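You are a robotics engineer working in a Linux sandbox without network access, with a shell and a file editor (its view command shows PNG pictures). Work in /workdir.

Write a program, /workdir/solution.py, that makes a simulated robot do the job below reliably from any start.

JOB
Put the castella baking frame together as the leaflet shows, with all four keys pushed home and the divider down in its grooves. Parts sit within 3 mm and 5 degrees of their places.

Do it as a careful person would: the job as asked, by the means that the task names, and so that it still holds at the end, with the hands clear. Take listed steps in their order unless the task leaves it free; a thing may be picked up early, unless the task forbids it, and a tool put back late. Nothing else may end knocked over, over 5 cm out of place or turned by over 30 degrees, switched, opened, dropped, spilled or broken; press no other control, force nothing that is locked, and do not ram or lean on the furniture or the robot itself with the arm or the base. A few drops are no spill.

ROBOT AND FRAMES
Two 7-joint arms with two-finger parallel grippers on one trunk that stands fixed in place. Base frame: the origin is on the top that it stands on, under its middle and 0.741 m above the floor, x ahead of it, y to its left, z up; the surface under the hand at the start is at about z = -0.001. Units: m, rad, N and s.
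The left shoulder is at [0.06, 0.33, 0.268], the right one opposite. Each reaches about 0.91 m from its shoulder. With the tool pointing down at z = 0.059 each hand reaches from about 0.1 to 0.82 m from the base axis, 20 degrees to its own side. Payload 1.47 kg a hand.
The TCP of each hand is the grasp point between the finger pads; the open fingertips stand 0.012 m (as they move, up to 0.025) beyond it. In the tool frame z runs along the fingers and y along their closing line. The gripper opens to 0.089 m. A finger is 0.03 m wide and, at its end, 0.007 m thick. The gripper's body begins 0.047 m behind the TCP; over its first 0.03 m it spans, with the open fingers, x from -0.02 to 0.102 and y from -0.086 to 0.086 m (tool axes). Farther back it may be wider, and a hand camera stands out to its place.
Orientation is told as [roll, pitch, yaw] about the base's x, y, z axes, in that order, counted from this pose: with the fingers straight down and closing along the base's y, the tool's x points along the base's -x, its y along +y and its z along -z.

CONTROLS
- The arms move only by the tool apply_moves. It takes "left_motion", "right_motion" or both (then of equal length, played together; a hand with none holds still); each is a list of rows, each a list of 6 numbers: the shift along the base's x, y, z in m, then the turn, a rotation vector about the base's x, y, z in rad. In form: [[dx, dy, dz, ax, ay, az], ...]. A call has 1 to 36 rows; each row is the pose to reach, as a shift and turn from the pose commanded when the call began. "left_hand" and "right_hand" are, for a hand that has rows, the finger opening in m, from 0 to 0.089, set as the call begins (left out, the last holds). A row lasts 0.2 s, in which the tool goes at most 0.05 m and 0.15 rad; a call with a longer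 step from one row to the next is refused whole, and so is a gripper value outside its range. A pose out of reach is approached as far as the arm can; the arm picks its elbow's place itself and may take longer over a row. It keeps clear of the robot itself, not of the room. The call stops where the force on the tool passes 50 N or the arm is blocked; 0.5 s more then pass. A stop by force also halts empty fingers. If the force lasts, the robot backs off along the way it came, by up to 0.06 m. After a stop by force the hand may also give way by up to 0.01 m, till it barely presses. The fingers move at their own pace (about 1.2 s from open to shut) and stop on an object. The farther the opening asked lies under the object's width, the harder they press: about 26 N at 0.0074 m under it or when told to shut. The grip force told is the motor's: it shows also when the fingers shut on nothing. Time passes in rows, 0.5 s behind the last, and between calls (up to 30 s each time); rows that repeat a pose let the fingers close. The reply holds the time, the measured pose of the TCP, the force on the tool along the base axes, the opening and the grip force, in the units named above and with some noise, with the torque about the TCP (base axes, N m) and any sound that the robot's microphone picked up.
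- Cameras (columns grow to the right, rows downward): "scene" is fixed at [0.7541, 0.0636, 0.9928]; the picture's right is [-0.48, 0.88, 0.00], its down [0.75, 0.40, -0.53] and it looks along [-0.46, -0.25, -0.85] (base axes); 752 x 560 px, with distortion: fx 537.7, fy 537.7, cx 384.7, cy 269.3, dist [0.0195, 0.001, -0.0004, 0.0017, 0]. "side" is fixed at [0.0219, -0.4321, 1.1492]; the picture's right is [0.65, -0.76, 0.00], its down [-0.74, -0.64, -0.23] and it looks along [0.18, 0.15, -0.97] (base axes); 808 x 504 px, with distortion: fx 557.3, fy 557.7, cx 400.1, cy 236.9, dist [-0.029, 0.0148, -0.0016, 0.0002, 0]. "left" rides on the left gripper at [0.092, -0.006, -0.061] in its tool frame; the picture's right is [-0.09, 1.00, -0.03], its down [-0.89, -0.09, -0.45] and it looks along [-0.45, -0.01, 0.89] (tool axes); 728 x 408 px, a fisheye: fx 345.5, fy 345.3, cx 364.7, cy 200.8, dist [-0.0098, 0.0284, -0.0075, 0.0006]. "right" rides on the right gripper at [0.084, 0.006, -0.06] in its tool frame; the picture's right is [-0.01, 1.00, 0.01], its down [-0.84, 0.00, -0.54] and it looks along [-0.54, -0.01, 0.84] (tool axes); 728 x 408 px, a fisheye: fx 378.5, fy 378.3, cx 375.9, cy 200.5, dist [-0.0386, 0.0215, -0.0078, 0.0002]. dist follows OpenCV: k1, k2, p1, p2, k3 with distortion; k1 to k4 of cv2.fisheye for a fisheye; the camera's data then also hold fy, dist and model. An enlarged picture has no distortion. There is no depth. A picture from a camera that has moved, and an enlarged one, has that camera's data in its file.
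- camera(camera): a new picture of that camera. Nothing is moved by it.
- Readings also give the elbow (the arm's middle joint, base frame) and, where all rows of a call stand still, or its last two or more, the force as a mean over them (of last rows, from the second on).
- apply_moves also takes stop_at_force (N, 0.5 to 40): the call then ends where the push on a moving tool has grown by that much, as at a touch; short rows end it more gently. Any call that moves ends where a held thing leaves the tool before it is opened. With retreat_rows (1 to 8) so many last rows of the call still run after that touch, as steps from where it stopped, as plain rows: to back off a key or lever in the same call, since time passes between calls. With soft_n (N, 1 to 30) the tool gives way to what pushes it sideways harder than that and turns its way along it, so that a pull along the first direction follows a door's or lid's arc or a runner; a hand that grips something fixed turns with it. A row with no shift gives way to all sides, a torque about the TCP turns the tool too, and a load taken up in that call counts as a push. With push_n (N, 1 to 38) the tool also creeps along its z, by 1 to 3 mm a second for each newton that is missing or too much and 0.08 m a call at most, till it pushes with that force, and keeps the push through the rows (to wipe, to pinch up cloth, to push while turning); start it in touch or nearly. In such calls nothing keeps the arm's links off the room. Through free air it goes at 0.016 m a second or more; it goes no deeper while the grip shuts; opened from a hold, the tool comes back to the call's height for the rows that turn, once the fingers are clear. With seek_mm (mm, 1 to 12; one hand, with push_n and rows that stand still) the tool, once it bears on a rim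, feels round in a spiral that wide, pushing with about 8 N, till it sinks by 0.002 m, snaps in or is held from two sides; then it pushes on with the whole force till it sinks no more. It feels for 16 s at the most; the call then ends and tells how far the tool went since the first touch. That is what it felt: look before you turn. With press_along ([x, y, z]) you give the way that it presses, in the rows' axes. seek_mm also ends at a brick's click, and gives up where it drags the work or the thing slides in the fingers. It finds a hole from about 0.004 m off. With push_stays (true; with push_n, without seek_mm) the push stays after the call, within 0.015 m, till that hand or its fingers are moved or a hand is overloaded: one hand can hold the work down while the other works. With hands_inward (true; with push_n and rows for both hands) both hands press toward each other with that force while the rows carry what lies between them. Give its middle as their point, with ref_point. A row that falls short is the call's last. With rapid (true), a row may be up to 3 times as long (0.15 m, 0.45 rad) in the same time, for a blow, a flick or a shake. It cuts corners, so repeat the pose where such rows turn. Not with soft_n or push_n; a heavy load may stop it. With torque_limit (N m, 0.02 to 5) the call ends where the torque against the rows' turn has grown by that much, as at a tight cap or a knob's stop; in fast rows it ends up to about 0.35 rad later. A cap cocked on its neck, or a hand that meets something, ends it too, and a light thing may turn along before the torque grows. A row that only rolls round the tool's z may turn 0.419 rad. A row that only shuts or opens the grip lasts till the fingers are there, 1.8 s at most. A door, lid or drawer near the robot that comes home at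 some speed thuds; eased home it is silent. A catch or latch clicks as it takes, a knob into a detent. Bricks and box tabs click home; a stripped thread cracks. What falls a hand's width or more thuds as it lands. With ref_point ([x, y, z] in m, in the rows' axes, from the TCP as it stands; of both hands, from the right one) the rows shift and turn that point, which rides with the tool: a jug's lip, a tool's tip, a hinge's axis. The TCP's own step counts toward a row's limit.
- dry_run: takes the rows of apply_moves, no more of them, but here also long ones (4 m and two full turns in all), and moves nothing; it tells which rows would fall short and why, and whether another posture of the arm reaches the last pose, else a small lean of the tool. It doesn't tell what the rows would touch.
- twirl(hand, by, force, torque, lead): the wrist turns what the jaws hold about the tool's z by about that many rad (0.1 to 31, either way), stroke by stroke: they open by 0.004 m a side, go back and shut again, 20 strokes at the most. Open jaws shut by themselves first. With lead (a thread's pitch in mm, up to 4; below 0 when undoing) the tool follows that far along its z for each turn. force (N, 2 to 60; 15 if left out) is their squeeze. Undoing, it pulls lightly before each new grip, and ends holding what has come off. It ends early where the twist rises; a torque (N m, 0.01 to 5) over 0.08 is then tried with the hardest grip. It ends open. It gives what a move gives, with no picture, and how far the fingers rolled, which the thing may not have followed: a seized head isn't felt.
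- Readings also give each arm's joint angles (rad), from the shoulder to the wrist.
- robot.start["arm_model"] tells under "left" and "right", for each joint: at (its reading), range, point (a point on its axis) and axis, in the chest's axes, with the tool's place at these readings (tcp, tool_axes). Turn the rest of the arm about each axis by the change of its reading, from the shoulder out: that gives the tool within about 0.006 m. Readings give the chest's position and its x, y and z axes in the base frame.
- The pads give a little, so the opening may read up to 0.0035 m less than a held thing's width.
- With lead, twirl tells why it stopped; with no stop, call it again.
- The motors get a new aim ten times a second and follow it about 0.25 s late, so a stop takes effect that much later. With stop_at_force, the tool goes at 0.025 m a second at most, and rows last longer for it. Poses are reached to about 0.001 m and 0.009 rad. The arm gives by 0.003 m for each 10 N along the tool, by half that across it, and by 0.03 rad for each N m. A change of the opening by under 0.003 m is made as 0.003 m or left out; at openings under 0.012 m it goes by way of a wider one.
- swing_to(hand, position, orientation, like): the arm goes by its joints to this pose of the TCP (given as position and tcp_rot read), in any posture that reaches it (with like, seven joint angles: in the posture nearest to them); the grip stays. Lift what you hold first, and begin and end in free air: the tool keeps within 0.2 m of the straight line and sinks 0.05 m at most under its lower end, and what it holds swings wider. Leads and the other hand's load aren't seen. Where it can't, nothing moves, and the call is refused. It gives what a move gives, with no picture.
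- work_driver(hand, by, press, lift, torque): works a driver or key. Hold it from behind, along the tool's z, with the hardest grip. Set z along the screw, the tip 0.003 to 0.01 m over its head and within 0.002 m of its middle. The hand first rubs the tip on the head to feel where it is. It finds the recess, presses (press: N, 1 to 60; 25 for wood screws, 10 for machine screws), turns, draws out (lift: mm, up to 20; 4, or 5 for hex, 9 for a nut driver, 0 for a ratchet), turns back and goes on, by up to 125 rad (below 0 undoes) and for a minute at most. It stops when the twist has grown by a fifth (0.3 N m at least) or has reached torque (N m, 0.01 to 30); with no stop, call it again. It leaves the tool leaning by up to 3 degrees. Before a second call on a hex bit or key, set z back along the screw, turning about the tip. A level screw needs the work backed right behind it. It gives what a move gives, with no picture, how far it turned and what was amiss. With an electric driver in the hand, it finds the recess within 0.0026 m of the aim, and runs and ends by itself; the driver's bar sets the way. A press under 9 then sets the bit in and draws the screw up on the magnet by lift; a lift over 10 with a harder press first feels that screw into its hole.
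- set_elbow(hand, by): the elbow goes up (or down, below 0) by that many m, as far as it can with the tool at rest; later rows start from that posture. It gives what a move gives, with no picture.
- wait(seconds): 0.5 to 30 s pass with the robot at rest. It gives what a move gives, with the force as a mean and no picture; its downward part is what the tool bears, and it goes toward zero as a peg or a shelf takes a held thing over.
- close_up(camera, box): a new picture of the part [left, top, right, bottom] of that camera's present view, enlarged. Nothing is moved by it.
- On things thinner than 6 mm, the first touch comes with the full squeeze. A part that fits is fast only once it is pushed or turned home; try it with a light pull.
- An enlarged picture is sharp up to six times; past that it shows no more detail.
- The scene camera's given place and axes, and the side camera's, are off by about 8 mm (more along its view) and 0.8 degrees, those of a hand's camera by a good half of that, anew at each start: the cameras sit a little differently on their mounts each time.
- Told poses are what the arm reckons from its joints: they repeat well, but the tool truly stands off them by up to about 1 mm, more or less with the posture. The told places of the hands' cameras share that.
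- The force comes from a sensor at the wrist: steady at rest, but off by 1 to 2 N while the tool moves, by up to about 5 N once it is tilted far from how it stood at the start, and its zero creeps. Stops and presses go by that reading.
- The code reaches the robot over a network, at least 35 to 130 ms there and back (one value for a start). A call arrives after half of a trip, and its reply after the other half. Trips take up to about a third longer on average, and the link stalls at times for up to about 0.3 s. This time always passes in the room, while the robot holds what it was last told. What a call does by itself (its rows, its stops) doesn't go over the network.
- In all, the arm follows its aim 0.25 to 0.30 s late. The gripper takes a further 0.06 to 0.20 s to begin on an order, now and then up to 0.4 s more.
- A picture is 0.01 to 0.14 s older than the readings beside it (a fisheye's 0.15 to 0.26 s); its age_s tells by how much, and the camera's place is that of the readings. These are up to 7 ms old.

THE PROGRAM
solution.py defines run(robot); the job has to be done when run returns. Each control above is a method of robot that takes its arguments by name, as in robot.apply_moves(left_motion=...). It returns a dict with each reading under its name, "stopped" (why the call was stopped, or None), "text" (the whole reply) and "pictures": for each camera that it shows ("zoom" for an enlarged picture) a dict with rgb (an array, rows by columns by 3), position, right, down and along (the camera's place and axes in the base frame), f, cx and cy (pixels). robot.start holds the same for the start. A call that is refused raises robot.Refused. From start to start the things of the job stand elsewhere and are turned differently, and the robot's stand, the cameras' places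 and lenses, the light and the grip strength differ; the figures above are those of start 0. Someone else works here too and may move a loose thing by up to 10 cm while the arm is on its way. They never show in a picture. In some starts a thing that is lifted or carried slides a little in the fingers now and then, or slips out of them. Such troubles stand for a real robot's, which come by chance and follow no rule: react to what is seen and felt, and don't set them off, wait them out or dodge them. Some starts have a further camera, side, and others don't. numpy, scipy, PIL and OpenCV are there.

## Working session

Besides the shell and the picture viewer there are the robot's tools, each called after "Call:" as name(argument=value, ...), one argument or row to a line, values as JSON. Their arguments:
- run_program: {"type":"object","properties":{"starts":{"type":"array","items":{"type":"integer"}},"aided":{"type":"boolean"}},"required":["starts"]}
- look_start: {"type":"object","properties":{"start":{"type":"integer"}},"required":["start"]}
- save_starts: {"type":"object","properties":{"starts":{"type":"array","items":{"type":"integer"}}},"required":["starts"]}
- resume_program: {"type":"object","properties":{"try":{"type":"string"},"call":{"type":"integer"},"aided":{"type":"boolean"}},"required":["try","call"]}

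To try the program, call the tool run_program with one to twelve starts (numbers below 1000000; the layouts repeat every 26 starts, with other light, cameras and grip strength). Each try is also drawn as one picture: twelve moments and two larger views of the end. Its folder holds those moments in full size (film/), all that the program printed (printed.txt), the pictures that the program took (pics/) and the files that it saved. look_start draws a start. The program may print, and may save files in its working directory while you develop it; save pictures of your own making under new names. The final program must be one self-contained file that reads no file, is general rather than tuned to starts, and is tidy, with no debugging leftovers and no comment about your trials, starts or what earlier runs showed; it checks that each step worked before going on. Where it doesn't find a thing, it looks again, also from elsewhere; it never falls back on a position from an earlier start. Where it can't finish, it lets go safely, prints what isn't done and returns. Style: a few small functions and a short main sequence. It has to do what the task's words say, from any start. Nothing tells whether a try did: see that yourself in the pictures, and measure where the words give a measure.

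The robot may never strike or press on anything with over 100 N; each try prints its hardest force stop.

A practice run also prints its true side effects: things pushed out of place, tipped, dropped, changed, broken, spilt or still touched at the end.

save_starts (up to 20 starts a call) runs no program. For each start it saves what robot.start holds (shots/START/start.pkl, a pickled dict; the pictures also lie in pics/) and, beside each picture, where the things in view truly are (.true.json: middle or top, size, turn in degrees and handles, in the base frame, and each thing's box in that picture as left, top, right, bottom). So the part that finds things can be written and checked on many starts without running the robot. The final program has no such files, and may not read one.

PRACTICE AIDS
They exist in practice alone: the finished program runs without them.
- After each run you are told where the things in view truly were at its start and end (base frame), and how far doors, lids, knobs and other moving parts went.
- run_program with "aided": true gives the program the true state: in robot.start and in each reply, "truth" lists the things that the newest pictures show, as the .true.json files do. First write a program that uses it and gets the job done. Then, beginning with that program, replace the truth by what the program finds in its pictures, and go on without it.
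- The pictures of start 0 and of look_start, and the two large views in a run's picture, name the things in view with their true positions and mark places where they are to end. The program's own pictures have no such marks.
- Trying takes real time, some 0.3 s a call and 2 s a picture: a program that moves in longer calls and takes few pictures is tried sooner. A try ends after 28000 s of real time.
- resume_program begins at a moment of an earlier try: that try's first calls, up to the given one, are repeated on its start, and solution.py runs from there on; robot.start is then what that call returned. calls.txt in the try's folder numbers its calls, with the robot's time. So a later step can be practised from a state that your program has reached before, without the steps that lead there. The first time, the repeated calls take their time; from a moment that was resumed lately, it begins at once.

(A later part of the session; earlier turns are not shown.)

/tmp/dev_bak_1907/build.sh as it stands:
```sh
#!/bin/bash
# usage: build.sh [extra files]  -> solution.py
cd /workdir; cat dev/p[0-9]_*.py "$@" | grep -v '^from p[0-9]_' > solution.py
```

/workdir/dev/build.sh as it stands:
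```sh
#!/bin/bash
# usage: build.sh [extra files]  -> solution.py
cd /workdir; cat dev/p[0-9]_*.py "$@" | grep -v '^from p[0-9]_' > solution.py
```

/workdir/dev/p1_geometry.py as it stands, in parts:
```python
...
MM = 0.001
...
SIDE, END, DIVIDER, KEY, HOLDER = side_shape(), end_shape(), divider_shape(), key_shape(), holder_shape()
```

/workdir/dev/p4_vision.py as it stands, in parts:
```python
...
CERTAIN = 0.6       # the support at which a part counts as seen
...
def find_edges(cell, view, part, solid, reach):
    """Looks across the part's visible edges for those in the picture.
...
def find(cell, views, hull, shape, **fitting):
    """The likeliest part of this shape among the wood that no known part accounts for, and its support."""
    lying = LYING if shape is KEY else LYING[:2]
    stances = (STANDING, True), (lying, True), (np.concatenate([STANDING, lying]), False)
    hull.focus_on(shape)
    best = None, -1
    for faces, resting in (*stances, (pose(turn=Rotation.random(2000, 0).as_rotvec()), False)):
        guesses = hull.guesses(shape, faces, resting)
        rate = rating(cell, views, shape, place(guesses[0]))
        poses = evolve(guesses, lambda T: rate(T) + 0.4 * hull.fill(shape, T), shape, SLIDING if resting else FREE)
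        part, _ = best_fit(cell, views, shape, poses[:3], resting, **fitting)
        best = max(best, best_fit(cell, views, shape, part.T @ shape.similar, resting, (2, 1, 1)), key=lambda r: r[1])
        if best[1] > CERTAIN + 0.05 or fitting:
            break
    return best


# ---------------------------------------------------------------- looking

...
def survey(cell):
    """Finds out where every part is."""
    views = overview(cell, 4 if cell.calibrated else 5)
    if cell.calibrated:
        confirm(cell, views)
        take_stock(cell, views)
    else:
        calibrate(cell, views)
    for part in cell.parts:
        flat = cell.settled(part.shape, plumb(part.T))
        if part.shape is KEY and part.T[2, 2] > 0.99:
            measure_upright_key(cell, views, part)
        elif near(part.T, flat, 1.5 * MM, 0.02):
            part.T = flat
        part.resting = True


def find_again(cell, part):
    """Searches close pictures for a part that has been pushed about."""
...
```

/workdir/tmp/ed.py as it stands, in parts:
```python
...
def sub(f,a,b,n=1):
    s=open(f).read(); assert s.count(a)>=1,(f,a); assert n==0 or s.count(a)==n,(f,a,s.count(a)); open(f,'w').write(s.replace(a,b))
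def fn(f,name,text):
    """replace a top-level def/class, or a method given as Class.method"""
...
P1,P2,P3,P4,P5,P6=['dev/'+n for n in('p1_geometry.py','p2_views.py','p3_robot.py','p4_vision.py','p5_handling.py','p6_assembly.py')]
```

```bash
cd /workdir && cat dev/p6_assembly.py; cat tmp/gr.py; cat dev/dbg.py
```

```text
from p5_handling import *


# ---------------------------------------------------------------- the frame

class Seat:
    """Where a part belongs in the frame (mm and quarter turns), and from how far off it is slid there."""

    def __init__(self, shape, at, quarters, run=0, limits=(3, 2.5, 2, 0.06)):
        self.shape, self.at, self.turn = shape, np.array(at) * MM, Z * quarters * np.pi / 2
        self.run, self.limits = run * MM, limits

    def pose(self, cell, frame=None, out=0.0):
        frame = cell.base.T @ pose(0.064 * cell.scale * Y) if frame is None else frame
        return frame @ pose((self.at + out * self.run * Y) * cell.scale, self.turn)

    def facing(self, cell, part, out=0.0):
        """The seat's pose, turned the way round that the part is."""
        poses = self.pose(cell, out=out) @ self.shape.alike
        return poses[np.argmin(norm(change(poses, part.T), axis=1))]

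    def holds(self, cell, limits=None):
        """The part that is within the limits (mm along, across and up the frame, and rad) of the seat, if any."""
        for part in cell.of(self.shape):
            way = change(self.facing(cell, part), part.T)
            if (np.r_[abs(way[:3] @ cell.base.T[:3, :3]) / MM, norm(way[3:])] < (limits or self.limits)).all():
                return part
        return None

    def zone(self, cell, frame=None):
        """The room that the part and the fingers beside it pass through."""
        half = abs(pose(turn=self.turn)[:3, :3]) @ self.shape.half
        low, high = (self.at - half) / MM - 16, (self.at + half + self.run * Y) / MM + 16
        return placed(MIDDLE.pose(cell, frame) @ pose(turn=-MIDDLE.turn), boxes(*np.c_[low, high]), cell.scale)


FIRST_SIDE = Seat(SIDE, (0, -64, 0), 0)
ENDS = [Seat(END, (x, 0, 0), 1, run=66) for x in (-100, 100)]
SECOND_SIDE = Seat(SIDE, (0, 64, 0), 2, run=64, limits=(2.5, 2, 2, 0.02))
KEYS = [Seat(KEY, (x, 84 * s, 16.3), s, limits=(8, 8, 2.2, 0.2)) for x, s in ((-100, -1), (100, 1), (100, -1), (-100, 1))]
MIDDLE = Seat(DIVIDER, (0, 0, 0), 1, limits=(5, 5, 1.8, 0.1))
WALLS = [FIRST_SIDE, *ENDS, SECOND_SIDE]
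SNUG = (1.3, 2, 2, 0.02)        # the second side's limits before the keys lock it
PATIENCE = 12                   # how many rounds may start with equally many parts left


def plan_joint(cell, seat, frame, start, obstacles):
    """Grasps for one hand to steady the first side while the other slides a part from `start` to its seat."""
    base, goal = FIRST_SIDE.pose(cell, frame), seat.pose(cell, frame)
    stroke = axis(base, 1) * dot(axis(base, 1), place(goal) - place(start))

    def usable(hand, shape, T, shifts):
        every = grasps(cell, shape, T)
        square = near(every.approach @ every.hold, np.eye(4), MM, 0.01) & (every.opening > every.width + 0.012)
        every = pick(every, square)
        tools = moved((T @ every.approach)[:, None], shifts)
        kept = within_reach(hand, tools[:, :2]).all(1)
        for k in range(len(shifts[:2])):
            kept[kept] = room_from_above(hand, tools[kept, k], every.opening[kept], obstacles) > 0.003
        angles = hand.joints(tools[kept])
        angles = np.concatenate([angles, angles[:, -1:] - np.c_[[0.12, 0.25]] * np.eye(7)[0]], 1)      # swinging in from its side
        return pick(every, kept), hand.body(hand.tool_at(angles), angles, 0.04)

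    best = np.inf,
    for worker in cell.hands:
        pushes, pushing = usable(worker, seat.shape, start, np.array([stroke, NIL, stroke + HOVER * Z, HOVER * Z]))
        stays, staying = usable(worker.other, SIDE, base, np.array([NIL]))
        awkward = stays.cost + 20 * abs(place(stays.approach)[:, 0] - seat.at[0])
        for k in np.argsort(awkward):
            better = np.flatnonzero(1.5 * pushes.cost + awkward[k] < best[0])
            for stage in range(pushing.shape[1]):
                better = better[gap(pushing[better, stage], claimed(staying[k, 0]), 0.018) >= 0.018] if len(better) else better
            for j in better[:1]:
                best = 1.5 * pushes.cost[j] + awkward[k], worker, pick(pushes, j), pick(stays, k)
    if np.isinf(best[0]):
        raise Setback(f"the hands have no room to slide the {seat.shape.name} home")
    return best


def plan_site(cell):
    """The long side to begin with and the frame's pose: in reach of both hands, with the fewest parts to move."""
    x, y, quarter = choices(np.arange(-0.3, 0.3, 0.02), np.arange(-0.07, 0.071, 0.014), np.arange(4))
    sides, ends = cell.of(SIDE), cell.of(END)
    frames = cell.settled(SIDE, cell.board @ pose(x * X + y * Y, quarter * np.pi / 2 * Z))
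    frames = np.concatenate([frames, [upright(side) @ pose(0.064 * cell.scale * Y) for side in sides]])
    feet = np.array([(x, y, 0) for x in (-115, 115) for y in (-80, 140)]) * MM * cell.scale
    zones = np.stack([seat.zone(cell, frames) for seat in WALLS], 1)
    fixed = np.concatenate([grown(cell.bulk(cell.of(HOLDER)), 0.02), TRUNK, *(hand.column for hand in cell.hands)])
    free = (cell.on_board(apply(frames, feet), 0.008).all(1) & (gap(zones, fixed) > 0).all(1)
            & (gap(zones, cell.furniture) > -0.008).all(1) & (frames[:, 2, 2] > 0.99))
    frames, zones = frames[free], zones[free]
    crossing = {part: (gap(zones, cell.bulk([part]), 0.05) < 0.04 * part.fallen) * (1 + part.fallen) for part in cell.parts}
    spans = np.array([norm((place(frames) - hand.shoulder)[:, :2], axis=1) for hand in cell.hands])
    crowding = -12 * gap(zones, cell.bulk(cell.of(HOLDER) + cell.of(DIVIDER)), 0.08).min(1).clip(0)
    drawbacks, sites = crowding + 60 * ((spans - 0.47) ** 2).sum(0), []
    for (first, second), pair, order in itertools.product(*map(itertools.permutations, (sides, ends, (1, 2)))):
        turns = {part: k for k, part in enumerate((first, *pair, second))}
        moves = sum(crossing[part][:, [0, *order, 3][:turns.get(part, 4)]].max(1, initial=0) for part in cell.parts)
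        cost = moves + ~near(FIRST_SIDE.pose(cell, frames), upright(first), MM, 0.01) + drawbacks
        sites += [(cost[k], k, first) for k in np.argsort(cost)[:60]]
    plans, tried = [], []
    for cost, k, first in sorted(sites, key=lambda site: site[0]):
        if len(plans) < 4 and not any(near(frames[k], frames[j], 0.045, 0.3) for j in tried):
            tried.append(k)
            if strain := attempt(rehearse, cell, frames[k]):
                plans.append((cost + 0.25 * strain, first, frames[k]))
            note("site", cost, strain, place(frames[k]), axis(frames[k], 1))
    if not plans:
        raise Setback("there is no place to build the frame")
    return min(plans, key=lambda plan: plan[0])[1:]


def pairings(cell, holes):
    """The least awkward ways to share the holes out among the keys, and how awkward they are."""
    def awkward(hand, poses):
        tools = poses[:, None] @ every.approach
        usable = within_reach(hand, tools)
        room = np.zeros(usable.shape)
        room[usable] = room_from_above(hand, tools[usable], np.full(usable.sum(), 0.04), hand.other.parked)
        return every.cost / 2 + 0.04 / room.clip(1e-6)

    every, starts = grasps(cell, KEY, holes[0]), np.array([key.T for key in cell.of(KEY)])
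    effort = np.where(near(starts[:, None], holes, 0.012, 0.25), -5, 30)
    for hand in cell.hands:
        taking = awkward(hand, starts) * (starts[:, 2, 2:3] > 0.9)
        effort = np.minimum(effort, (taking[:, None] + awkward(hand, holes)).min(2))
    orders = np.array(list(itertools.permutations(range(len(holes)))))
    efforts = effort[np.arange(len(starts)), orders].sum(1)
    return orders[efforts < efforts.min() + 1], efforts.min()


def rehearse(cell, frame):
    """How awkward it would be to build the frame at this pose."""
    fixed = cell.bulk(cell.of(HOLDER) + cell.of(KEY))
    joints = [plan_joint(cell, seat, frame, seat.pose(cell, frame, 1), fixed)[0] for seat in WALLS[1:]]
    return sum(joints) + pairings(cell, np.array([seat.pose(cell, frame) for seat in KEYS]))[1]


def upright(part):
    """The part's pose, taken the way round that has its z axis upward."""
    poses = part.T @ part.shape.alike
    return poses[np.argmax(poses[:, 2, 2])]


def make_room(cell, zone, part):
    """Moves what else stands loose in the zone to free places on the board; returns whether it could."""
    cleared = True
    for other in loose(cell):
        if other is not part and gap(cell.bulk([other]), zone) < -0.003:
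            spots = free_spots(cell, other, other.T)
            spots = spots[gap(placed(spots, other.shape.bulk, cell.scale), zone) > 0]
            if len(spots) and (held := lift(cell, other, spots[:60:5])):
                set_down(*held)
            else:
                cleared = False
    return cleared


def fetch(cell, goals, zone=boxes()):
    """Clears the zone and lifts the first part that can be had for one of its goals, if need be after making room around it."""
    for margin, part in itertools.product((0, 0.07), goals):
        if margin:
            make_room(cell, grown(cell.bulk([part]), margin), part)
        if (make_room(cell, zone, part) or make_room(cell, zone, None)) and (held := lift(cell, part, goals[part])):
            return held
    raise Setback(f"there is no way to get the {part.shape.name} to its place")


def on_track(cell, seat):
    """The part that stands ready for its seat or is partly in it."""
    return cell.base and seat.holds(cell, (14, seat.run / MM + 24, 3, 0.2))


def built(cell):
    """The walls that are in the frame or on their way into it."""
    return [part for seat in WALLS if (part := on_track(cell, seat))]


def loose(cell):
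    """The parts that are neither in the frame nor in the holder."""
    return [part for part in cell.parts if part not in (*built(cell), cell.base and MIDDLE.holds(cell)) and part.shape is not HOLDER
            and not (part.shape is KEY and part.T[2, 2] > 0.9)]


def find_frame(cell):
    """Takes as the frame's first side the one with the most walls at it, once it has any."""
    def walls_at(side):
        side.T, cell.base = upright(side), side
        return len(built(cell)) + 0.1 * sum(bool(seat.holds(cell)) for seat in ENDS) + 0.05 * (side is former)

    former = cell.base
    if walls_at(max(cell.of(SIDE), key=walls_at)) < 2:
        cell.base = None


def account_for_keys(cell):
    """Where a key was not found, shifts the fallen planks that may hide it before the next search."""
    if len(cell.of(KEY)) < len(KEYS):
        make_room(cell, cell.bulk(part for part in loose(cell) if part.fallen and part.shape is not KEY), None)
        raise Setback("a key is nowhere to be seen")


def lay_first_side(cell):
    """Step 1: one long side stands where there is room to build."""
    side, frame = (cell.base, None) if cell.base else plan_site(cell)
    cell.site = np.concatenate([seat.zone(cell, frame) for seat in (*WALLS, MIDDLE)])
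    if not near(FIRST_SIDE.pose(cell, frame), upright(side), MM, 0.01):
        set_down(*fetch(cell, {side: FIRST_SIDE.pose(cell, frame)[None]}, FIRST_SIDE.zone(cell, frame)))
    side.T, cell.base = upright(side), side


def join(cell, seats, limits=None):
    """Steps 2 and 3: each part is stood in front of its seat and slid home."""
    def bother(choice):
        seat, part = choice
        return (sum(gap(cell.bulk([other]), seat.zone(cell)) < -0.003 for other in loose(cell) if other is not part)
                + 3 * min(gap(cell.bulk([part]), wall.zone(cell)) for wall in open_seats))

    for _ in range(len(seats) + 3):
        open_seats = [seat for seat in seats if not seat.holds(cell, limits)]
        if not open_seats:
            return
        ready = [(seat, on_track(cell, seat)) for seat in open_seats if on_track(cell, seat)]
        spare = [part for part in loose(cell) if part.shape is seats[0].shape]
        seat, part = ready[0] if ready else min(itertools.product(open_seats, spare), key=bother)
        if ready:
            make_room(cell, seat.zone(cell), part)
        else:
            set_down(*fetch(cell, {part: seat.pose(cell, out=1)[None]}, seat.zone(cell)))
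        slide_home(cell, seat, part)
    raise Setback(f"a {seats[0].shape.name} does not go home")


def way_home(cell, seat, part):
    """The poses that the part slides through. The second side goes on askew, so as to catch one tenon after the other."""
    goal, (along, outward) = seat.facing(cell, part), cell.base.T[:3, :2].T
    out = dot(outward, place(part.T) - place(goal))
    way = [moved(goal, outward * out)]
    if seat is SECOND_SIDE and out > 0.036 * cell.scale:
        ends = [on_track(cell, end).T for end in ENDS]
        tips = [place(T) + axis(T, 0) * np.sign(dot(axis(T, 0), outward)) * 0.1125 * cell.scale for T in ends]
        asides, outs = (tips - place(goal)) @ along - np.array([-0.1, 0.1]) * cell.scale, (tips - place(goal)) @ outward
        note("tips", asides / MM, outs / MM)
        way = []
        for aside, depths in zip(asides.repeat(2), np.array([(-6, -15), (8, -6), (8, -6), (12, 10)]) * MM):
            first, second = outs - depths
            way.append(moved(goal, along * aside + outward * (first + second) / 2, Z * (second - first) / 0.2 / cell.scale))
    return way + [moved(goal, outward * min(out, 0.015)), moved(goal, -0.0015 * outward)]


def slide_home(cell, seat, part):
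    """One hand steadies the first side while the other slides the part along the board into its seat."""
    _, hand, push, stay = plan_joint(cell, seat, None, part.T, cell.bulk(p for p in cell.parts if p is not part))
    note("joint", hand.name, _, place(push.approach), axis(push.approach, 2), place(stay.approach), axis(stay.approach, 2))
    study(hand.other, built(cell))
    way = np.array(way_home(cell, seat, part)) @ inv(part.T)
    take(hand.other, cell.base, stay)
    take(hand, part, push)
    for tool in way @ hand.aim:
        stopped = hand.glide(tool, 0.003, stop_at_force=7)
        note("slid", bool(stopped), change(tool, hand.T) / MM, hand.reading("ft_force"), hand.other.reading("ft_force"))
        if stopped:
            break
    release(hand)
    release(hand.other)
    withdraw(hand)
    withdraw(hand.other)
    study(hand, built(cell))
    note("home", change(seat.facing(cell, part), part.T)[:3] @ cell.base.T[:3, :3] / MM)


def key_hole(cell, seat):
    """Where the key belongs, going by the tenon and the side that it sits between."""
    T = seat.pose(cell)
    end, side = (min(cell.of(shape), key=lambda part: norm(place(part.T) - place(T))) for shape in (END, SIDE))
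    off_end, off_side = (dot(place(T) - place(part.T), axis(part.T, 1)) for part in (end, side))
    return moved(T, -off_end * axis(end.T, 1) - (off_side + 0.02 * cell.scale) * axis(side.T, 1))


def grooves(cell):
    """Where the divider belongs, going by the two grooves."""
    a, b = (place(side.T) for side in cell.of(SIDE))
    return framed((a + b) / 2, unit(b - a), np.cross(Z, unit(b - a)), Z)


def lower_into(hand, seat, where, stages):
    """Lowers the load to where(), through the stages (mm aside and above), and pushes it home; the other hand watches."""
    cell, part = hand.cell, hand.load

    def tool(aside, above):
        return moved(where() @ pose(aside * MM * X), above * MM * cell.scale * Z) @ inv(hand.hold)

    walls, (hover, mouth, entered) = built(cell), stages
    for _ in range(5):
        hand.travel(tool(*hover))
        watched = watch(hand, place(part.T) - part.shape.half[2] * Z)
        look(hand, walls, watched)
        note("aim", watched, change(hand.aim, tool(*hover)) / MM)
        if near(hand.aim, tool(*hover), 0.012, 0.15):
            hand.glide(tool(*hover), 0.004)
            if not any(hand.glide(tool(*stage), step, stop_at_force=5) for stage, step in ((mouth, 0.004), (entered, 0.0015))):
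                break
            note("blocked", change(where(), part.T) / MM, hand.reading("ft_force"))
            hand.glide(tool(*hover), 0.008)
    else:
        raise Setback(f"the {part.shape.name} does not enter its place")
    hand.glide(tool(0, -3), 0.003, stop_at_force=14)
    note("pushed", change(where(), part.T) / MM, hand.reading("ft_force"))
    release(hand)
    hand.glide(moved(hand.aim, hover[1] * MM * Z), 0.015)
    part.T = where()
    look(hand, walls + [part], watched)
    note("seated", change(where(), part.T) / MM)
    if not seat.holds(cell):
        raise Setback(f"the {part.shape.name} did not go home")
    part.T, part.resting = where(), True


def insert_keys(cell):
    """Step 4: the keys go down through the tenons, flat side to the frame; fallen and far keys go first."""
    def ease(key):
        return key.T[2, 2] / 2 - min(norm(place(key.T) - hand.shoulder) for hand in cell.hands) + cell.rng.exponential(3 * cell.unrest)

    while vacant := [k for k, seat in enumerate(KEYS) if not seat.holds(cell)]:
        holes = np.array([key_hole(cell, seat) for seat in KEYS])
        goals = {key: holes[np.intersect1d(options, vacant)] for key, options in zip(cell.of(KEY), pairings(cell, holes)[0].T)}
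        spare = sorted((key for key in goals if len(goals[key])), key=ease)
        stuck = [key for key in spare if gap(placed(holes[vacant], KEY.bulk, cell.scale), cell.bulk([key])).min() < 0]
        hand, goal = fetch(cell, {key: goals[key] for key in stuck or spare})
        seat = KEYS[np.argmin(norm(place(holes - goal), axis=1))]
        lower_into(hand, seat, lambda: key_hole(cell, seat), ((2, 75), (1, 46), (0.7, 32)))


def insert_divider(cell):
    """Step 5: the divider goes down its grooves."""
    if not MIDDLE.holds(cell):
        hand, goal = fetch(cell, {cell.of(DIVIDER)[0]: grooves(cell)[None]})
        flip = inv(grooves(cell)) @ goal
        lower_into(hand, MIDDLE, lambda: grooves(cell) @ flip, ((0, 84), (0, 74), (0, 60)))


def undone(cell):
    """The names of the parts that are not in their places."""
    return [seat.shape.name for seat in (*WALLS, *KEYS, MIDDLE) if not (cell.base and seat.holds(cell))]


def run(robot):
    cell = Cell(robot)
    cell.find_bench([cell.view(name, picture) for name, picture in robot.start["pictures"].items()])
    rounds = collections.Counter()
    while rounds[left := len(undone(cell))] < PATIENCE:
        cell.unrest = min(0.04 * rounds[left] ** 2, 0.8)
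        rounds[left] += 1
        try:
            survey(cell)
            find_frame(cell)
            if not undone(cell):
                break
            account_for_keys(cell)
            lay_first_side(cell)
            join(cell, ENDS)
            join(cell, [SECOND_SIDE], None if any(seat.holds(cell) for seat in KEYS) else SNUG)
            insert_keys(cell)
            insert_divider(cell)
        except (Setback, robot.Refused) as setback:
            note("SETBACK", *(f.name for f in traceback.extract_tb(setback.__traceback__)[1:]))
            print(f"Setback: {setback}.")
            for hand in sorted(cell.hands, key=lambda hand: bool(hand.load)):
                attempt(let_go, hand)
    for hand in cell.hands:
        attempt(hand.park)
    print(f"Not in place: {', '.join(undone(cell))}." if undone(cell) else "The frame is together.")
from rp import *
def ev(cell,views,part,T):
    keep=part.T; part.T=T; solid=cell.solid(cell.parts); e=0; n=0
    for view in views:
        if found := find_edges(cell, view, part, solid, MM):
            index, _, _, miss, clear, grain = found
            w=np.minimum(MM / grain, 1) ** 2*(abs(part.shape.points[index,0])<.007)
            e+=w@(np.minimum(clear / 0.5, 1) * (abs(miss) < np.hypot(grain, 0.5 * MM))-.5); n+=w.sum()
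    s=support(cell,views,part)[0]; part.T=keep
    return np.array([s,e])
out=[]
for run in sorted(sum((glob.glob(f'runs/{a}*') for a in sys.argv[1:]),[])):
    L=Log(run[5:]); names=[list(e[1])[0] for e in L.log]
    for k in [k for k,n in enumerate(names) if n=='scene']:
        j=k+1+(names[k+1:k+2]==['side'])
        if j>=len(names): continue
        first=k<12; views=[L.at(i+1) for i in range(max(k-8,0),j)]
        nxt=next((i for i in range(j,len(names)) if L.log[i][3]['calibrated'] and len(L.log[i][3]['parts'])==10),None)
        if nxt is None or nxt>j+13: continue
        L.at(nxt+1); c=L.cell
        for v in views: c.mark_wood(v)
        for p in c.of(SIDE):
            if first or p.fallen:
                a,b=(ev(c,views,p,T) for T in p.T@SIDE.similar); out.append((p.fallen,round((a-b)[0],3),round((a-b)[1],1),run[5:],k,round(p.T[2,1])))
for f in (False,True):
    o=sorted([r for r in out if r[0]==f],key=lambda r:r[1]); print(f,len(o)); print(*[' '.join(map(str,r[1:])) for r in o[:14]],sep='; '); print('min ev',sorted(float(r[2]) for r in o)[:8])


# ================= development only
import pickle, time, traceback
np.set_printoptions(precision=2, suppress=True, linewidth=200)
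DBG = dict(calls=0, truth=[], log=[], t0=time.time(), looks=0, quiet=False)
SHAPES = {'long frame side': SIDE, 'short frame end': END, 'loaf divider': DIVIDER, 'frame key': KEY, 'key holder': HOLDER}


def note(*a):
    def f(x):
        if isinstance(x, (float, np.floating)):
            return '%.3g' % x
        if isinstance(x, list) and x and isinstance(x[0], (float, np.floating)):
            return str(np.array(x))
        return str(x)
    if not DBG['quiet']:
        print('#%d' % DBG['calls'], *map(f, a), flush=True)


def true_error(part):
    c = [t for t in DBG['truth'] if SHAPES.get(t['name']) is part.shape and 'size' in t]
    if not c:
        return None
    t = min(c, key=lambda t: norm(t['centre'] - place(part.T)))
    yaw = np.degrees(np.arctan2(part.T[1, 0], part.T[0, 0])) - t['yaw'] - (0 if part.shape is SIDE else 90)
    return np.r_[(place(part.T) - t['centre']) / MM, (yaw + 90) % (360 if part.shape is KEY else 180) - 90, t['tilt']].round(1)


def state_of(cell):
    return dict(parts=[(p.shape.name, p.T.copy(), p.resting) for p in cell.parts], level=cell.level, scale=cell.scale,
                board=(cell.board, cell.board_half, cell.furniture), calibrated=cell.calibrated,
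                base=cell.parts.index(cell.base) if cell.base in cell.parts else None,
                cams={n: (c.error, c.tint) for n, c in cell.cameras.items()},
                hands=[(cell.parts.index(h.load) if h.load in cell.parts else None, h.hold, h.aim, None, h.parked) for h in cell.hands],
                reply={k: v for k, v in cell.reply.items() if k != 'pictures'})


def restore(cell, s):
    by = {x.name: x for x in SHAPES.values()}
    cell.parts = [Part(by[n], T, r) for n, T, r in s['parts']]
    cell.level, cell.scale, cell.calibrated = s['level'], s['scale'], s['calibrated']
    cell.board, cell.board_half, cell.furniture = s['board']
    cell.base = None if s['base'] is None else cell.parts[s['base']]
    for n, (e, t) in s['cams'].items():
        cell.cameras[n].error, cell.cameras[n].tint = e, t
    for h, (k, *rest) in zip(cell.hands, s['hands']):
        h.load = None if k is None else cell.parts[k]
        h.hold, h.aim, h.nest, h.parked = rest
    cell.reply = s['reply']


def record(cell, views, parts, before=None):
    note('look', views[0].camera.name, len(views), 'pic', len(DBG['log']), 'view', views[-1].error / MM)
    for p, T in zip(parts, before or [p.T for p in parts]):
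        note('    ', p.shape.name, 'moved', (change(T, p.T) / MM).round(1), 'sup %.2f/%d' % support(cell, views, p), 'err', true_error(p))


class Spy:
    def __init__(self, robot):
        self.robot, self.start, self.Refused = robot, robot.start, robot.Refused

    def __getattr__(self, name):
        def call(**arguments):
            DBG['calls'] += 1
            reply = getattr(self.robot, name)(**arguments)
            if reply.get('pictures'):
                DBG['truth'] = reply.get('truth', [])
                DBG['log'].append((DBG['calls'], reply['pictures'], DBG['truth'], state_of(DBG['cell'])))
            if reply.get('stopped'):
                note('STOP', name, reply['stopped'])
            for row in reply.get('text', '').splitlines():
                if 'sound' in row.lower() or 'heard' in row.lower():
                    note('SOUND', row)
            return reply
        return call


_cell_init, _run = Cell.__init__, run


def _init(self, robot):
    DBG['cell'] = self
    _cell_init(self, robot)


Cell.__init__ = _init


def run(robot):
    import io, contextlib
    out = io.StringIO()
    try:
        with contextlib.redirect_stdout(out):
            _run(Spy(robot))
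    except Exception:
        out.write(traceback.format_exc()[-900:])
    open('notes.txt', 'w').write(out.getvalue())
    pickle.dump((robot.start, DBG['log']), open('log.pkl', 'wb'))
    print(*[row[:200] for row in out.getvalue().splitlines() if not row.startswith('#')][-14:], sep='\n')
    print('calls', DBG['calls'], 'pictures', len(DBG['log']), 'real %.0f cpu %.0f' % (time.time() - DBG['t0'], time.process_time()))
```

```bash
cd /workdir && cat tmp/ed.py && cat > tmp/e.py <<'EOF'
from ed import *
fn(P4,'support','''def matches(cell, views, part):
    """For each of the part's edge points, how much the pictures bear it out and how much they could have."""
    hits, counts = np.zeros((2, len(part.shape.points)))
    solid = cell.solid({*cell.parts, part})
    for view in views:
        if found := find_edges(cell, view, part, solid, MM):
            index, _, _, miss, clear, grain = found
            worth = np.minimum(MM / grain, 1) ** 2
            hits[index] += worth * np.minimum(clear / 0.5, 1) * (abs(miss) < np.hypot(grain, 0.5 * MM))
            counts[index] += worth
    return hits, counts


def support(cell, views, part):
    """How well the pictures bear the part out, from 0 to 1, and on how many edge points that rests."""
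    hits, counts = (np.bincount(abs(part.shape.tangents).argmax(1), each, 3) for each in matches(cell, views, part))
    weights = np.sqrt(counts)
    return hits / np.maximum(counts, 1) @ weights / max(weights.sum(), 1), counts.sum()


def find_groove(cell, views, side):
    """Turns a long side's pose the way round that has the groove where the pictures show one."""
    def evidence(T):
        side.T = T
        hits, counts = matches(cell, views, side)
        return (hits - counts / 2)[abs(SIDE.points[:, 0]) < 0.007].sum()

    side.T = max(side.T @ SIDE.similar, key=evidence)
''')
sub(P4,'''        if best[1] > CERTAIN + 0.05 or fitting:
            break
    return best
''','''        if best[1] > CERTAIN + 0.05 or fitting:
            break
    if shape is SIDE:
        find_groove(cell, views, best[0])
    return best
''')
sub(P4,'''            part.T = flat
        part.resting = True
''','''            part.T = flat
        if part.shape is SIDE:
            find_groove(cell, views, part)
        part.resting = True
''')
EOF
PYTHONPATH=$PYTHONPATH:tmp python tmp/e.py && dev/build.sh dev/dbg.py && cat tmp/all.sh && time bash tmp/all.sh 2>&1 | tail -30
```

```text
import re
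def sub(f,a,b,n=1):
    s=open(f).read(); assert s.count(a)>=1,(f,a); assert n==0 or s.count(a)==n,(f,a,s.count(a)); open(f,'w').write(s.replace(a,b))
def fn(f,name,text):
    """replace a top-level def/class, or a method given as Class.method"""
    L=open(f).read().split('\n'); i=0; ind=''
    for part in name.split('.'):
        if i: ind='    '
        i=next(k for k in range(i,len(L)) if re.match(rf'{ind}(def|class) {part}\b',L[k]))
    j=i+1
    while j<len(L) and (not L[j].strip() or L[j].startswith(ind+' ')): j+=1
    while not L[j-1].strip(): j-=1
    if not text:
        while j<len(L) and not L[j].strip(): j+=1
    open(f,'w').write('\n'.join(L[:i]+(text.strip('\n').split('\n') if text else [])+L[j:]).rstrip('\n')+'\n')
P1,P2,P3,P4,P5,P6=['dev/'+n for n in('p1_geometry.py','p2_views.py','p3_robot.py','p4_vision.py','p5_handling.py','p6_assembly.py')]
export OMP_NUM_THREADS=1; P=${1:-tmp/fake.py}
python $P 0 2 4 6 8 10 12 14 16 18 20 22 24 > tmp/f1.txt 2>&1 & python $P 1 3 5 7 9 11 13 15 17 19 21 23 25 > tmp/f2.txt 2>&1; wait
cat tmp/f1.txt tmp/f2.txt | awk '!/ ok / || /False/' | cut -c1-260; echo ok: $(cat tmp/f1.txt tmp/f2.txt | grep -c ' ok ')
ok: 26
real	2m30.427s
user	4m39.557s
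sys	0m3.735s
```

Call:
run_program(
  starts=[37,48,68,201,202,203,204,205,206,207],
  aided=true,
)

```text
start 37: the program ran to its end; ended at 797 s after 422 calls; force stops 0; side effects: none; picture: runs/037_start37/film.png
truly, at the start (base frame, m): long frame side middle [0.62, -0.166, 0.042], turned -114.0 degrees; short frame end middle [0.32, -0.124, 0.042], turned 3.0 degrees; long frame side middle [0.852, -0.242, 0.042], turned 97.0 degrees; loaf divider middle [0.272, -0.139, 0.042], turned -8.0 degrees; frame key middle [0.17, -0.199, 0.057], turned -10.0 degrees; frame key middle [0.164, -0.14, 0.057], turned -12.0 degrees; short frame end middle [0.573, -0.184, 0.042], turned -23.0 degrees; frame key middle [0.177, -0.08, 0.057], turned -12.0 degrees; frame key middle [0.19, -0.019, 0.057], turned -12.0 degrees; leaflet middle [0.48, -0.421, 0.127], turned 170.0 degrees; key holder middle [0.169, -0.113, 0.031], turned -12.0 degrees
truly, at the end (base frame, m): long frame side middle [0.403, -0.079, 0.042], turned -100.0 degrees; short frame end middle [0.449, -0.19, 0.042], turned 80.0 degrees; long frame side middle [0.532, -0.102, 0.042], turned 80.0 degrees; loaf divider middle [0.467, -0.091, 0.042], turned 80.0 degrees; frame key middle [0.534, -0.206, 0.059], turned -100.0 degrees; frame key middle [0.364, -0.175, 0.059], turned 79.0 degrees; short frame end middle [0.485, 0.01, 0.042], turned 80.0 degrees; frame key middle [0.4, 0.025, 0.059], turned 80.0 degrees; frame key middle [0.57, -0.006, 0.059], turned -100.0 degrees; leaflet middle [0.48, -0.421, 0.127], turned 170.0 degrees; open biscuit bag middle [0.154, -0.748, 0.116], turned 93.0 degrees; bag sealer power button middle [0.383, -0.81, 0.134], slid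 to -0.0 (shut 0.0, open 0.004)
truly, parts that move: bag sealer power button slides from 0 (shut) to 4 (open) mm: -0 at the start, -0 to -0 on the way, -0 at the end
Setback: a short end slipped out of the right hand.
Setback: a divider slipped out of the left hand.
The frame is together.
calls 422 pictures 111 real 1308 cpu 103

start 48: the program ran to its end; ended at 896 s after 485 calls; force stops 0; side effects: none; picture: runs/037_start48/film.png
truly, at the start (base frame, m): long frame side middle [0.399, -0.036, 0.045], turned -150.0 degrees; short frame end middle [0.436, -0.196, 0.045], turned -76.0 degrees; long frame side middle [0.413, 0.32, 0.045], turned -43.0 degrees; loaf divider middle [0.374, -0.262, 0.045], turned 78.0 degrees; frame key middle [0.46, -0.352, 0.06], turned 86.0 degrees; frame key middle [0.401, -0.329, 0.06], turned 90.0 degrees; short frame end middle [0.415, 0.183, 0.045], turned -87.0 degrees; frame key middle [0.34, -0.343, 0.06], turned 86.0 degrees; frame key middle [0.262, -0.319, 0.06], turned 98.0 degrees; key holder middle [0.374, -0.345, 0.034], turned 86.0 degrees; green prep board middle [0.352, -0.008, 0.005], turned -91.0 degrees; leaflet middle [0.632, -0.011, 0.132], turned -91.0 degrees
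truly, at the end (base frame, m): long frame side middle [0.377, -0.076, 0.045], turned 0.0 degrees; short frame end middle [0.476, -0.011, 0.045], turned 0.0 degrees; long frame side middle [0.376, 0.053, 0.045], turned -180.0 degrees; loaf divider middle [0.376, -0.012, 0.045], turned 0.0 degrees; frame key middle [0.278, -0.096, 0.062], turned 180.0 degrees; frame key middle [0.276, 0.074, 0.062], turned 0.0 degrees; short frame end middle [0.277, -0.011, 0.045], turned -180.0 degrees; frame key middle [0.475, 0.074, 0.062], turned 0.0 degrees; frame key middle [0.476, -0.096, 0.062], turned 180.0 degrees; key holder middle [0.373, -0.346, 0.034], turned 86.0 degrees
Setback: a long side slipped out of the left hand.
Setback: a long side slipped out of the right hand.
Setback: a long side slipped out of the left hand.
Setback: a long side is not where it was.
The frame is together.
calls 485 pictures 123 real 1436 cpu 136

start 68: the program ran to its end; ended at 934 s after 490 calls; force stops 0; side effects: none; picture: runs/037_start68/film.png
truly, at the start (base frame, m): long frame side middle [0.52, -0.057, 0.036], turned 64.0 degrees; short frame end middle [0.324, -0.081, 0.036], turned -149.0 degrees; long frame side middle [0.857, -0.136, 0.036], turned 73.0 degrees; loaf divider middle [0.258, -0.063, 0.036], turned -162.0 degrees; frame key middle [0.176, -0.196, 0.049], turned -4.0 degrees; frame key middle [0.173, -0.114, 0.05], turned -5.0 degrees; short frame end middle [0.707, -0.107, 0.036], turned -151.0 degrees; frame key middle [0.167, -0.071, 0.049], turned 11.0 degrees; frame key middle [0.184, -0.02, 0.05], turned 4.0 degrees; leaflet middle [0.539, -0.351, 0.125], turned 179.0 degrees; key holder middle [0.19, -0.107, 0.026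], turned 4.0 degrees; green prep board middle [0.516, -0.07, -0.002], turned 179.0 degrees
truly, at the end (base frame, m): long frame side middle [0.413, -0.026, 0.036], turned -91.0 degrees; short frame end middle [0.474, 0.066, 0.036], turned -92.0 degrees; long frame side middle [0.533, -0.029, 0.036], turned 89.0 degrees; loaf divider middle [0.473, -0.027, 0.036], turned 88.0 degrees; frame key middle [0.392, -0.118, 0.052], turned 88.0 degrees; frame key middle [0.55, -0.122, 0.052], turned -92.0 degrees; short frame end middle [0.471, -0.12, 0.036], turned 88.0 degrees; frame key middle [0.395, 0.068, 0.052], turned 89.0 degrees; frame key middle [0.554, 0.063, 0.052], turned -91.0 degrees; leaflet middle [0.539, -0.351, 0.125], turned 179.0 degrees; open biscuit bag middle [0.223, -0.716, 0.114], turned 65.0 degrees; bag sealer power button middle [0.474, -0.749, 0.132], slid to -0.0 (shut 0.0, open 0.004)
truly, parts that move: bag sealer power button slides from 0 (shut) to 4 (open) mm: -0 at the start, -0 to -0 on the way, -0 at the end
Setback: a key is not where it was.
Setback: a key is not where it was.
Setback: the fingers met something beside the key.
The frame is together.
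calls 490 pictures 118 real 1451 cpu 111

start 201: the program ran to its end; ended at 552 s after 316 calls; force stops 0; side effects: none; picture: runs/037_start201/film.png
truly, at the start (base frame, m): long frame side middle [0.448, 0.044, 0.042], turned 78.0 degrees; short frame end middle [0.4, -0.166, 0.042], turned 46.0 degrees; long frame side middle [0.414, 0.391, 0.042], turned 180.0 degrees; loaf divider middle [0.339, -0.214, 0.042], turned 82.0 degrees; frame key middle [0.431, -0.33, 0.056], turned 73.0 degrees; frame key middle [0.375, -0.313, 0.056], turned 73.0 degrees; short frame end middle [0.432, 0.247, 0.042], turned -26.0 degrees; frame key middle [0.318, -0.295, 0.056], turned 73.0 degrees; frame key middle [0.262, -0.278, 0.056], turned 73.0 degrees; key holder middle [0.35, -0.305, 0.031], turned 73.0 degrees; green prep board middle [0.366, 0.059, 0.002], turned -98.0 degrees; leaflet middle [0.643, 0.022, 0.129], turned -98.0 degrees
truly, at the end (base frame, m): long frame side middle [0.447, 0.045, 0.042], turned 77.0 degrees; short frame end middle [0.407, 0.153, 0.042], turned 78.0 degrees; long frame side middle [0.324, 0.072, 0.042], turned -103.0 degrees; loaf divider middle [0.386, 0.058, 0.042], turned -103.0 degrees; frame key middle [0.445, -0.054, 0.058], turned -102.0 degrees; frame key middle [0.488, 0.136, 0.058], turned -102.0 degrees; short frame end middle [0.364, -0.036, 0.042], turned 78.0 degrees; frame key middle [0.326, 0.171, 0.058], turned 77.0 degrees; frame key middle [0.284, -0.019, 0.058], turned 76.0 degrees
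The frame is together.
calls 316 pictures 73 real 946 cpu 56

start 202: the program ran to its end; ended at 558 s after 321 calls; force stops 0; side effects: none; picture: runs/037_start202/film.png
truly, at the start (base frame, m): long frame side middle [0.402, -0.033, 0.042], turned 64.0 degrees; short frame end middle [0.359, -0.216, 0.042], turned 78.0 degrees; long frame side middle [0.364, 0.337, 0.042], turned 69.0 degrees; loaf divider middle [0.381, -0.258, 0.042], turned 74.0 degrees; frame key middle [0.475, -0.356, 0.056], turned 76.0 degrees; frame key middle [0.44, -0.328, 0.056], turned 82.0 degrees; short frame end middle [0.372, 0.197, 0.042], turned -85.0 degrees; frame key middle [0.367, -0.33, 0.056], turned 76.0 degrees; frame key middle [0.313, -0.317, 0.056], turned 76.0 degrees; green prep board middle [0.334, -0.006, 0.004], turned -88.0 degrees; leaflet middle [0.614, 0.006, 0.131], turned -88.0 degrees; key holder middle [0.397, -0.337, 0.032], turned 76.0 degrees
truly, at the end (base frame, m): long frame side middle [0.403, -0.033, 0.042], turned 64.0 degrees; short frame end middle [0.389, 0.075, 0.042], turned -116.0 degrees; long frame side middle [0.295, 0.018, 0.042], turned -116.0 degrees; loaf divider middle [0.349, -0.008, 0.042], turned -116.0 degrees; frame key middle [0.38, -0.124, 0.058], turned -116.0 degrees; frame key middle [0.318, 0.11, 0.058], turned 64.0 degrees; short frame end middle [0.309, -0.091, 0.042], turned 65.0 degrees; frame key middle [0.238, -0.057, 0.058], turned 64.0 degrees; frame key middle [0.459, 0.041, 0.058], turned -115.0 degrees
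The frame is together.
calls 321 pictures 73 real 949 cpu 58

start 203: the program ran to its end; ended at 627 s after 333 calls; force stops 0; side effects: none; picture: runs/037_start203/film.png
truly, at the start (base frame, m): long frame side middle [0.425, -0.036, 0.042], turned -53.0 degrees; short frame end middle [0.299, -0.104, 0.042], turned -30.0 degrees; long frame side middle [0.847, -0.072, 0.042], turned -6.0 degrees; loaf divider middle [0.237, -0.056, 0.042], turned 9.0 degrees; frame key middle [0.138, -0.153, 0.057], turned -11.0 degrees; frame key middle [0.151, -0.09, 0.057], turned -16.0 degrees; short frame end middle [0.647, 0.012, 0.042], turned 176.0 degrees; frame key middle [0.163, -0.027, 0.057], turned -11.0 degrees; frame key middle [0.175, 0.035, 0.057], turned -11.0 degrees; leaflet middle [0.542, -0.28, 0.125], turned -173.0 degrees; green prep board middle [0.508, -0.003, -0.001], turned -173.0 degrees; key holder middle [0.156, -0.062, 0.03], turned -11.0 degrees
truly, at the end (base frame, m): long frame side middle [0.459, 0.089, 0.042], turned -173.0 degrees; short frame end middle [0.572, 0.033, 0.042], turned -173.0 degrees; long frame side middle [0.475, -0.047, 0.042], turned 7.0 degrees; loaf divider middle [0.467, 0.02, 0.042], turned -173.0 degrees; frame key middle [0.583, -0.056, 0.059], turned -173.0 degrees; frame key middle [0.352, 0.098, 0.059], turned 6.0 degrees; short frame end middle [0.362, 0.009, 0.042], turned 6.0 degrees; frame key middle [0.561, 0.122, 0.059], turned 7.0 degrees; frame key middle [0.372, -0.08, 0.059], turned -174.0 degrees; leaflet middle [0.542, -0.28, 0.125], turned -173.0 degrees; open biscuit bag middle [0.284, -0.665, 0.113], turned -98.0 degrees; bag sealer power button middle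 [0.565, -0.681, 0.133], slid to -0.0 (shut 0.0, open 0.004)
truly, parts that move: bag sealer power button slides from 0 (shut) to 4 (open) mm: -0 at the start, -0 to -0 on the way, -0 at the end
Setback: a short end slipped out of the left hand.
The frame is together.
calls 333 pictures 84 real 1038 cpu 72

start 204: the program ran to its end; ended at 631 s after 351 calls; force stops 0; side effects: none; picture: runs/037_start204/film.png
truly, at the start (base frame, m): long frame side middle [0.399, -0.036, 0.045], turned -150.0 degrees; short frame end middle [0.436, -0.196, 0.045], turned -76.0 degrees; long frame side middle [0.413, 0.32, 0.045], turned -43.0 degrees; loaf divider middle [0.374, -0.262, 0.045], turned 78.0 degrees; frame key middle [0.46, -0.352, 0.06], turned 86.0 degrees; frame key middle [0.401, -0.329, 0.06], turned 90.0 degrees; short frame end middle [0.415, 0.183, 0.045], turned -87.0 degrees; frame key middle [0.34, -0.343, 0.06], turned 86.0 degrees; frame key middle [0.262, -0.319, 0.06], turned 98.0 degrees; key holder middle [0.374, -0.345, 0.034], turned 86.0 degrees; leaflet middle [0.632, -0.011, 0.132], turned -91.0 degrees; green prep board middle [0.352, -0.008, 0.005], turned -91.0 degrees
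truly, at the end (base frame, m): long frame side middle [0.459, 0.008, 0.045], turned 90.0 degrees; short frame end middle [0.395, 0.109, 0.045], turned -91.0 degrees; long frame side middle [0.33, 0.01, 0.045], turned -91.0 degrees; loaf divider middle [0.395, 0.009, 0.045], turned 89.0 degrees; frame key middle [0.479, -0.091, 0.062], turned -91.0 degrees; frame key middle [0.311, 0.11, 0.062], turned 90.0 degrees; short frame end middle [0.394, -0.09, 0.045], turned -91.0 degrees; frame key middle [0.48, 0.108, 0.062], turned -90.0 degrees; frame key middle [0.309, -0.089, 0.062], turned 89.0 degrees; key holder middle [0.373, -0.346, 0.034], turned 86.0 degrees
Setback: a key is not where it was.
The frame is together.
calls 351 pictures 86 real 1073 cpu 66

start 205: the program ran to its end; ended at 688 s after 374 calls; force stops 0; side effects: none; picture: runs/037_start205/film.png
truly, at the start (base frame, m): long frame side middle [0.395, -0.069, 0.043], turned -134.0 degrees; short frame end middle [0.416, -0.287, 0.043], turned -81.0 degrees; long frame side middle [0.369, 0.333, 0.043], turned 141.0 degrees; loaf divider middle [0.445, -0.322, 0.043], turned -80.0 degrees; frame key middle [0.555, -0.372, 0.058], turned 102.0 degrees; frame key middle [0.492, -0.388, 0.058], turned 104.0 degrees; short frame end middle [0.395, 0.178, 0.043], turned 47.0 degrees; frame key middle [0.429, -0.403, 0.058], turned 104.0 degrees; frame key middle [0.366, -0.419, 0.058], turned 104.0 degrees; leaflet middle [0.651, -0.003, 0.126], turned -80.0 degrees; green prep board middle [0.376, -0.054, -0.001], turned -80.0 degrees; key holder middle [0.464, -0.395, 0.031], turned 104.0 degrees
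truly, at the end (base frame, m): long frame side middle [0.374, 0.038, 0.043], turned -170.0 degrees; short frame end middle [0.281, -0.049, 0.043], turned -170.0 degrees; long frame side middle [0.399, -0.098, 0.043], turned 10.0 degrees; loaf divider middle [0.387, -0.03, 0.043], turned -170.0 degrees; frame key middle [0.475, 0.078, 0.06], turned 10.0 degrees; frame key middle [0.297, -0.139, 0.06], turned -170.0 degrees; short frame end middle [0.492, -0.011, 0.043], turned -169.0 degrees; frame key middle [0.265, 0.041, 0.06], turned 10.0 degrees; frame key middle [0.508, -0.101, 0.06], turned -170.0 degrees
Setback: a key slipped out of the right hand.
The frame is together.
calls 374 pictures 88 real 1112 cpu 71

start 206: the program ran to its end; ended at 548 s after 316 calls; force stops 0; side effects: none; picture: runs/037_start206/film.png
truly, at the start (base frame, m): long frame side middle [0.523, -0.09, 0.046], turned 151.0 degrees; short frame end middle [0.378, -0.185, 0.046], turned 79.0 degrees; long frame side middle [0.817, -0.22, 0.046], turned 95.0 degrees; loaf divider middle [0.214, -0.039, 0.046], turned -4.0 degrees; frame key middle [0.158, -0.114, 0.061], turned 4.0 degrees; frame key middle [0.153, -0.052, 0.061], turned 4.0 degrees; short frame end middle [0.679, -0.171, 0.046], turned -30.0 degrees; frame key middle [0.149, 0.01, 0.061], turned 4.0 degrees; frame key middle [0.145, 0.072, 0.061], turned 4.0 degrees; leaflet middle [0.415, -0.376, 0.131], turned 165.0 degrees; green prep board middle [0.505, -0.108, 0.004], turned 165.0 degrees; key holder middle [0.151, -0.025, 0.035], turned 4.0 degrees
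truly, at the end (base frame, m): long frame side middle [0.482, 0.038, 0.046], turned 165.0 degrees; short frame end middle [0.564, -0.052, 0.046], turned 165.0 degrees; long frame side middle [0.448, -0.09, 0.046], turned -15.0 degrees; loaf divider middle [0.465, -0.026, 0.046], turned 165.0 degrees; frame key middle [0.542, -0.136, 0.063], turned 165.0 degrees; frame key middle [0.344, -0.084, 0.063], turned 165.0 degrees; short frame end middle [0.366, 0.001, 0.046], turned -15.0 degrees; frame key middle [0.586, 0.032, 0.063], turned -15.0 degrees; frame key middle [0.389, 0.085, 0.063], turned -15.0 degrees; leaflet middle [0.415, -0.376, 0.131], turned 165.0 degrees; bag sealer power button middle [0.288, -0.756, 0.139], slid to -0.0 (shut 0.0, open 0.004); open biscuit bag middle [0.032, -0.645, 0.119], turned -105.0 degrees
truly, parts that move: bag sealer power button slides from 0 (shut) to 4 (open) mm: -0 at the start, -0 to -0 on the way, -0 at the end
The frame is together.
calls 316 pictures 75 real 943 cpu 62

start 207: the program ran to its end; ended at 581 s after 333 calls; force stops 0; side effects: none; picture: runs/037_start207/film.png
truly, at the start (base frame, m): long frame side middle [0.424, 0.102, 0.044], turned 106.0 degrees; short frame end middle [0.382, -0.117, 0.044], turned -64.0 degrees; long frame side middle [0.423, 0.457, 0.044], turned -134.0 degrees; loaf divider middle [0.39, -0.192, 0.044], turned 87.0 degrees; frame key middle [0.335, -0.28, 0.058], turned -77.0 degrees; frame key middle [0.394, -0.266, 0.058], turned -77.0 degrees; short frame end middle [0.44, 0.27, 0.044], turned 24.0 degrees; frame key middle [0.453, -0.252, 0.058], turned -77.0 degrees; frame key middle [0.512, -0.238, 0.058], turned -77.0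 degrees; key holder middle [0.42, -0.26, 0.032], turned -77.0 degrees; green prep board middle [0.375, 0.091, 0.003], turned -90.0 degrees; leaflet middle [0.655, 0.09, 0.13], turned -90.0 degrees
truly, at the end (base frame, m): long frame side middle [0.391, -0.026, 0.044], turned 0.0 degrees; short frame end middle [0.493, 0.04, 0.044], turned -1.0 degrees; long frame side middle [0.394, 0.105, 0.044], turned -180.0 degrees; loaf divider middle [0.393, 0.039, 0.044], turned -1.0 degrees; frame key middle [0.293, 0.125, 0.06], turned 0.0 degrees; frame key middle [0.492, -0.046, 0.06], turned 179.0 degrees; short frame end middle [0.292, 0.04, 0.044], turned 179.0 degrees; frame key middle [0.494, 0.125, 0.06], turned -1.0 degrees; frame key middle [0.291, -0.046, 0.06], turned 179.0 degrees
The frame is together.
calls 333 pictures 75 real 969 cpu 57
```

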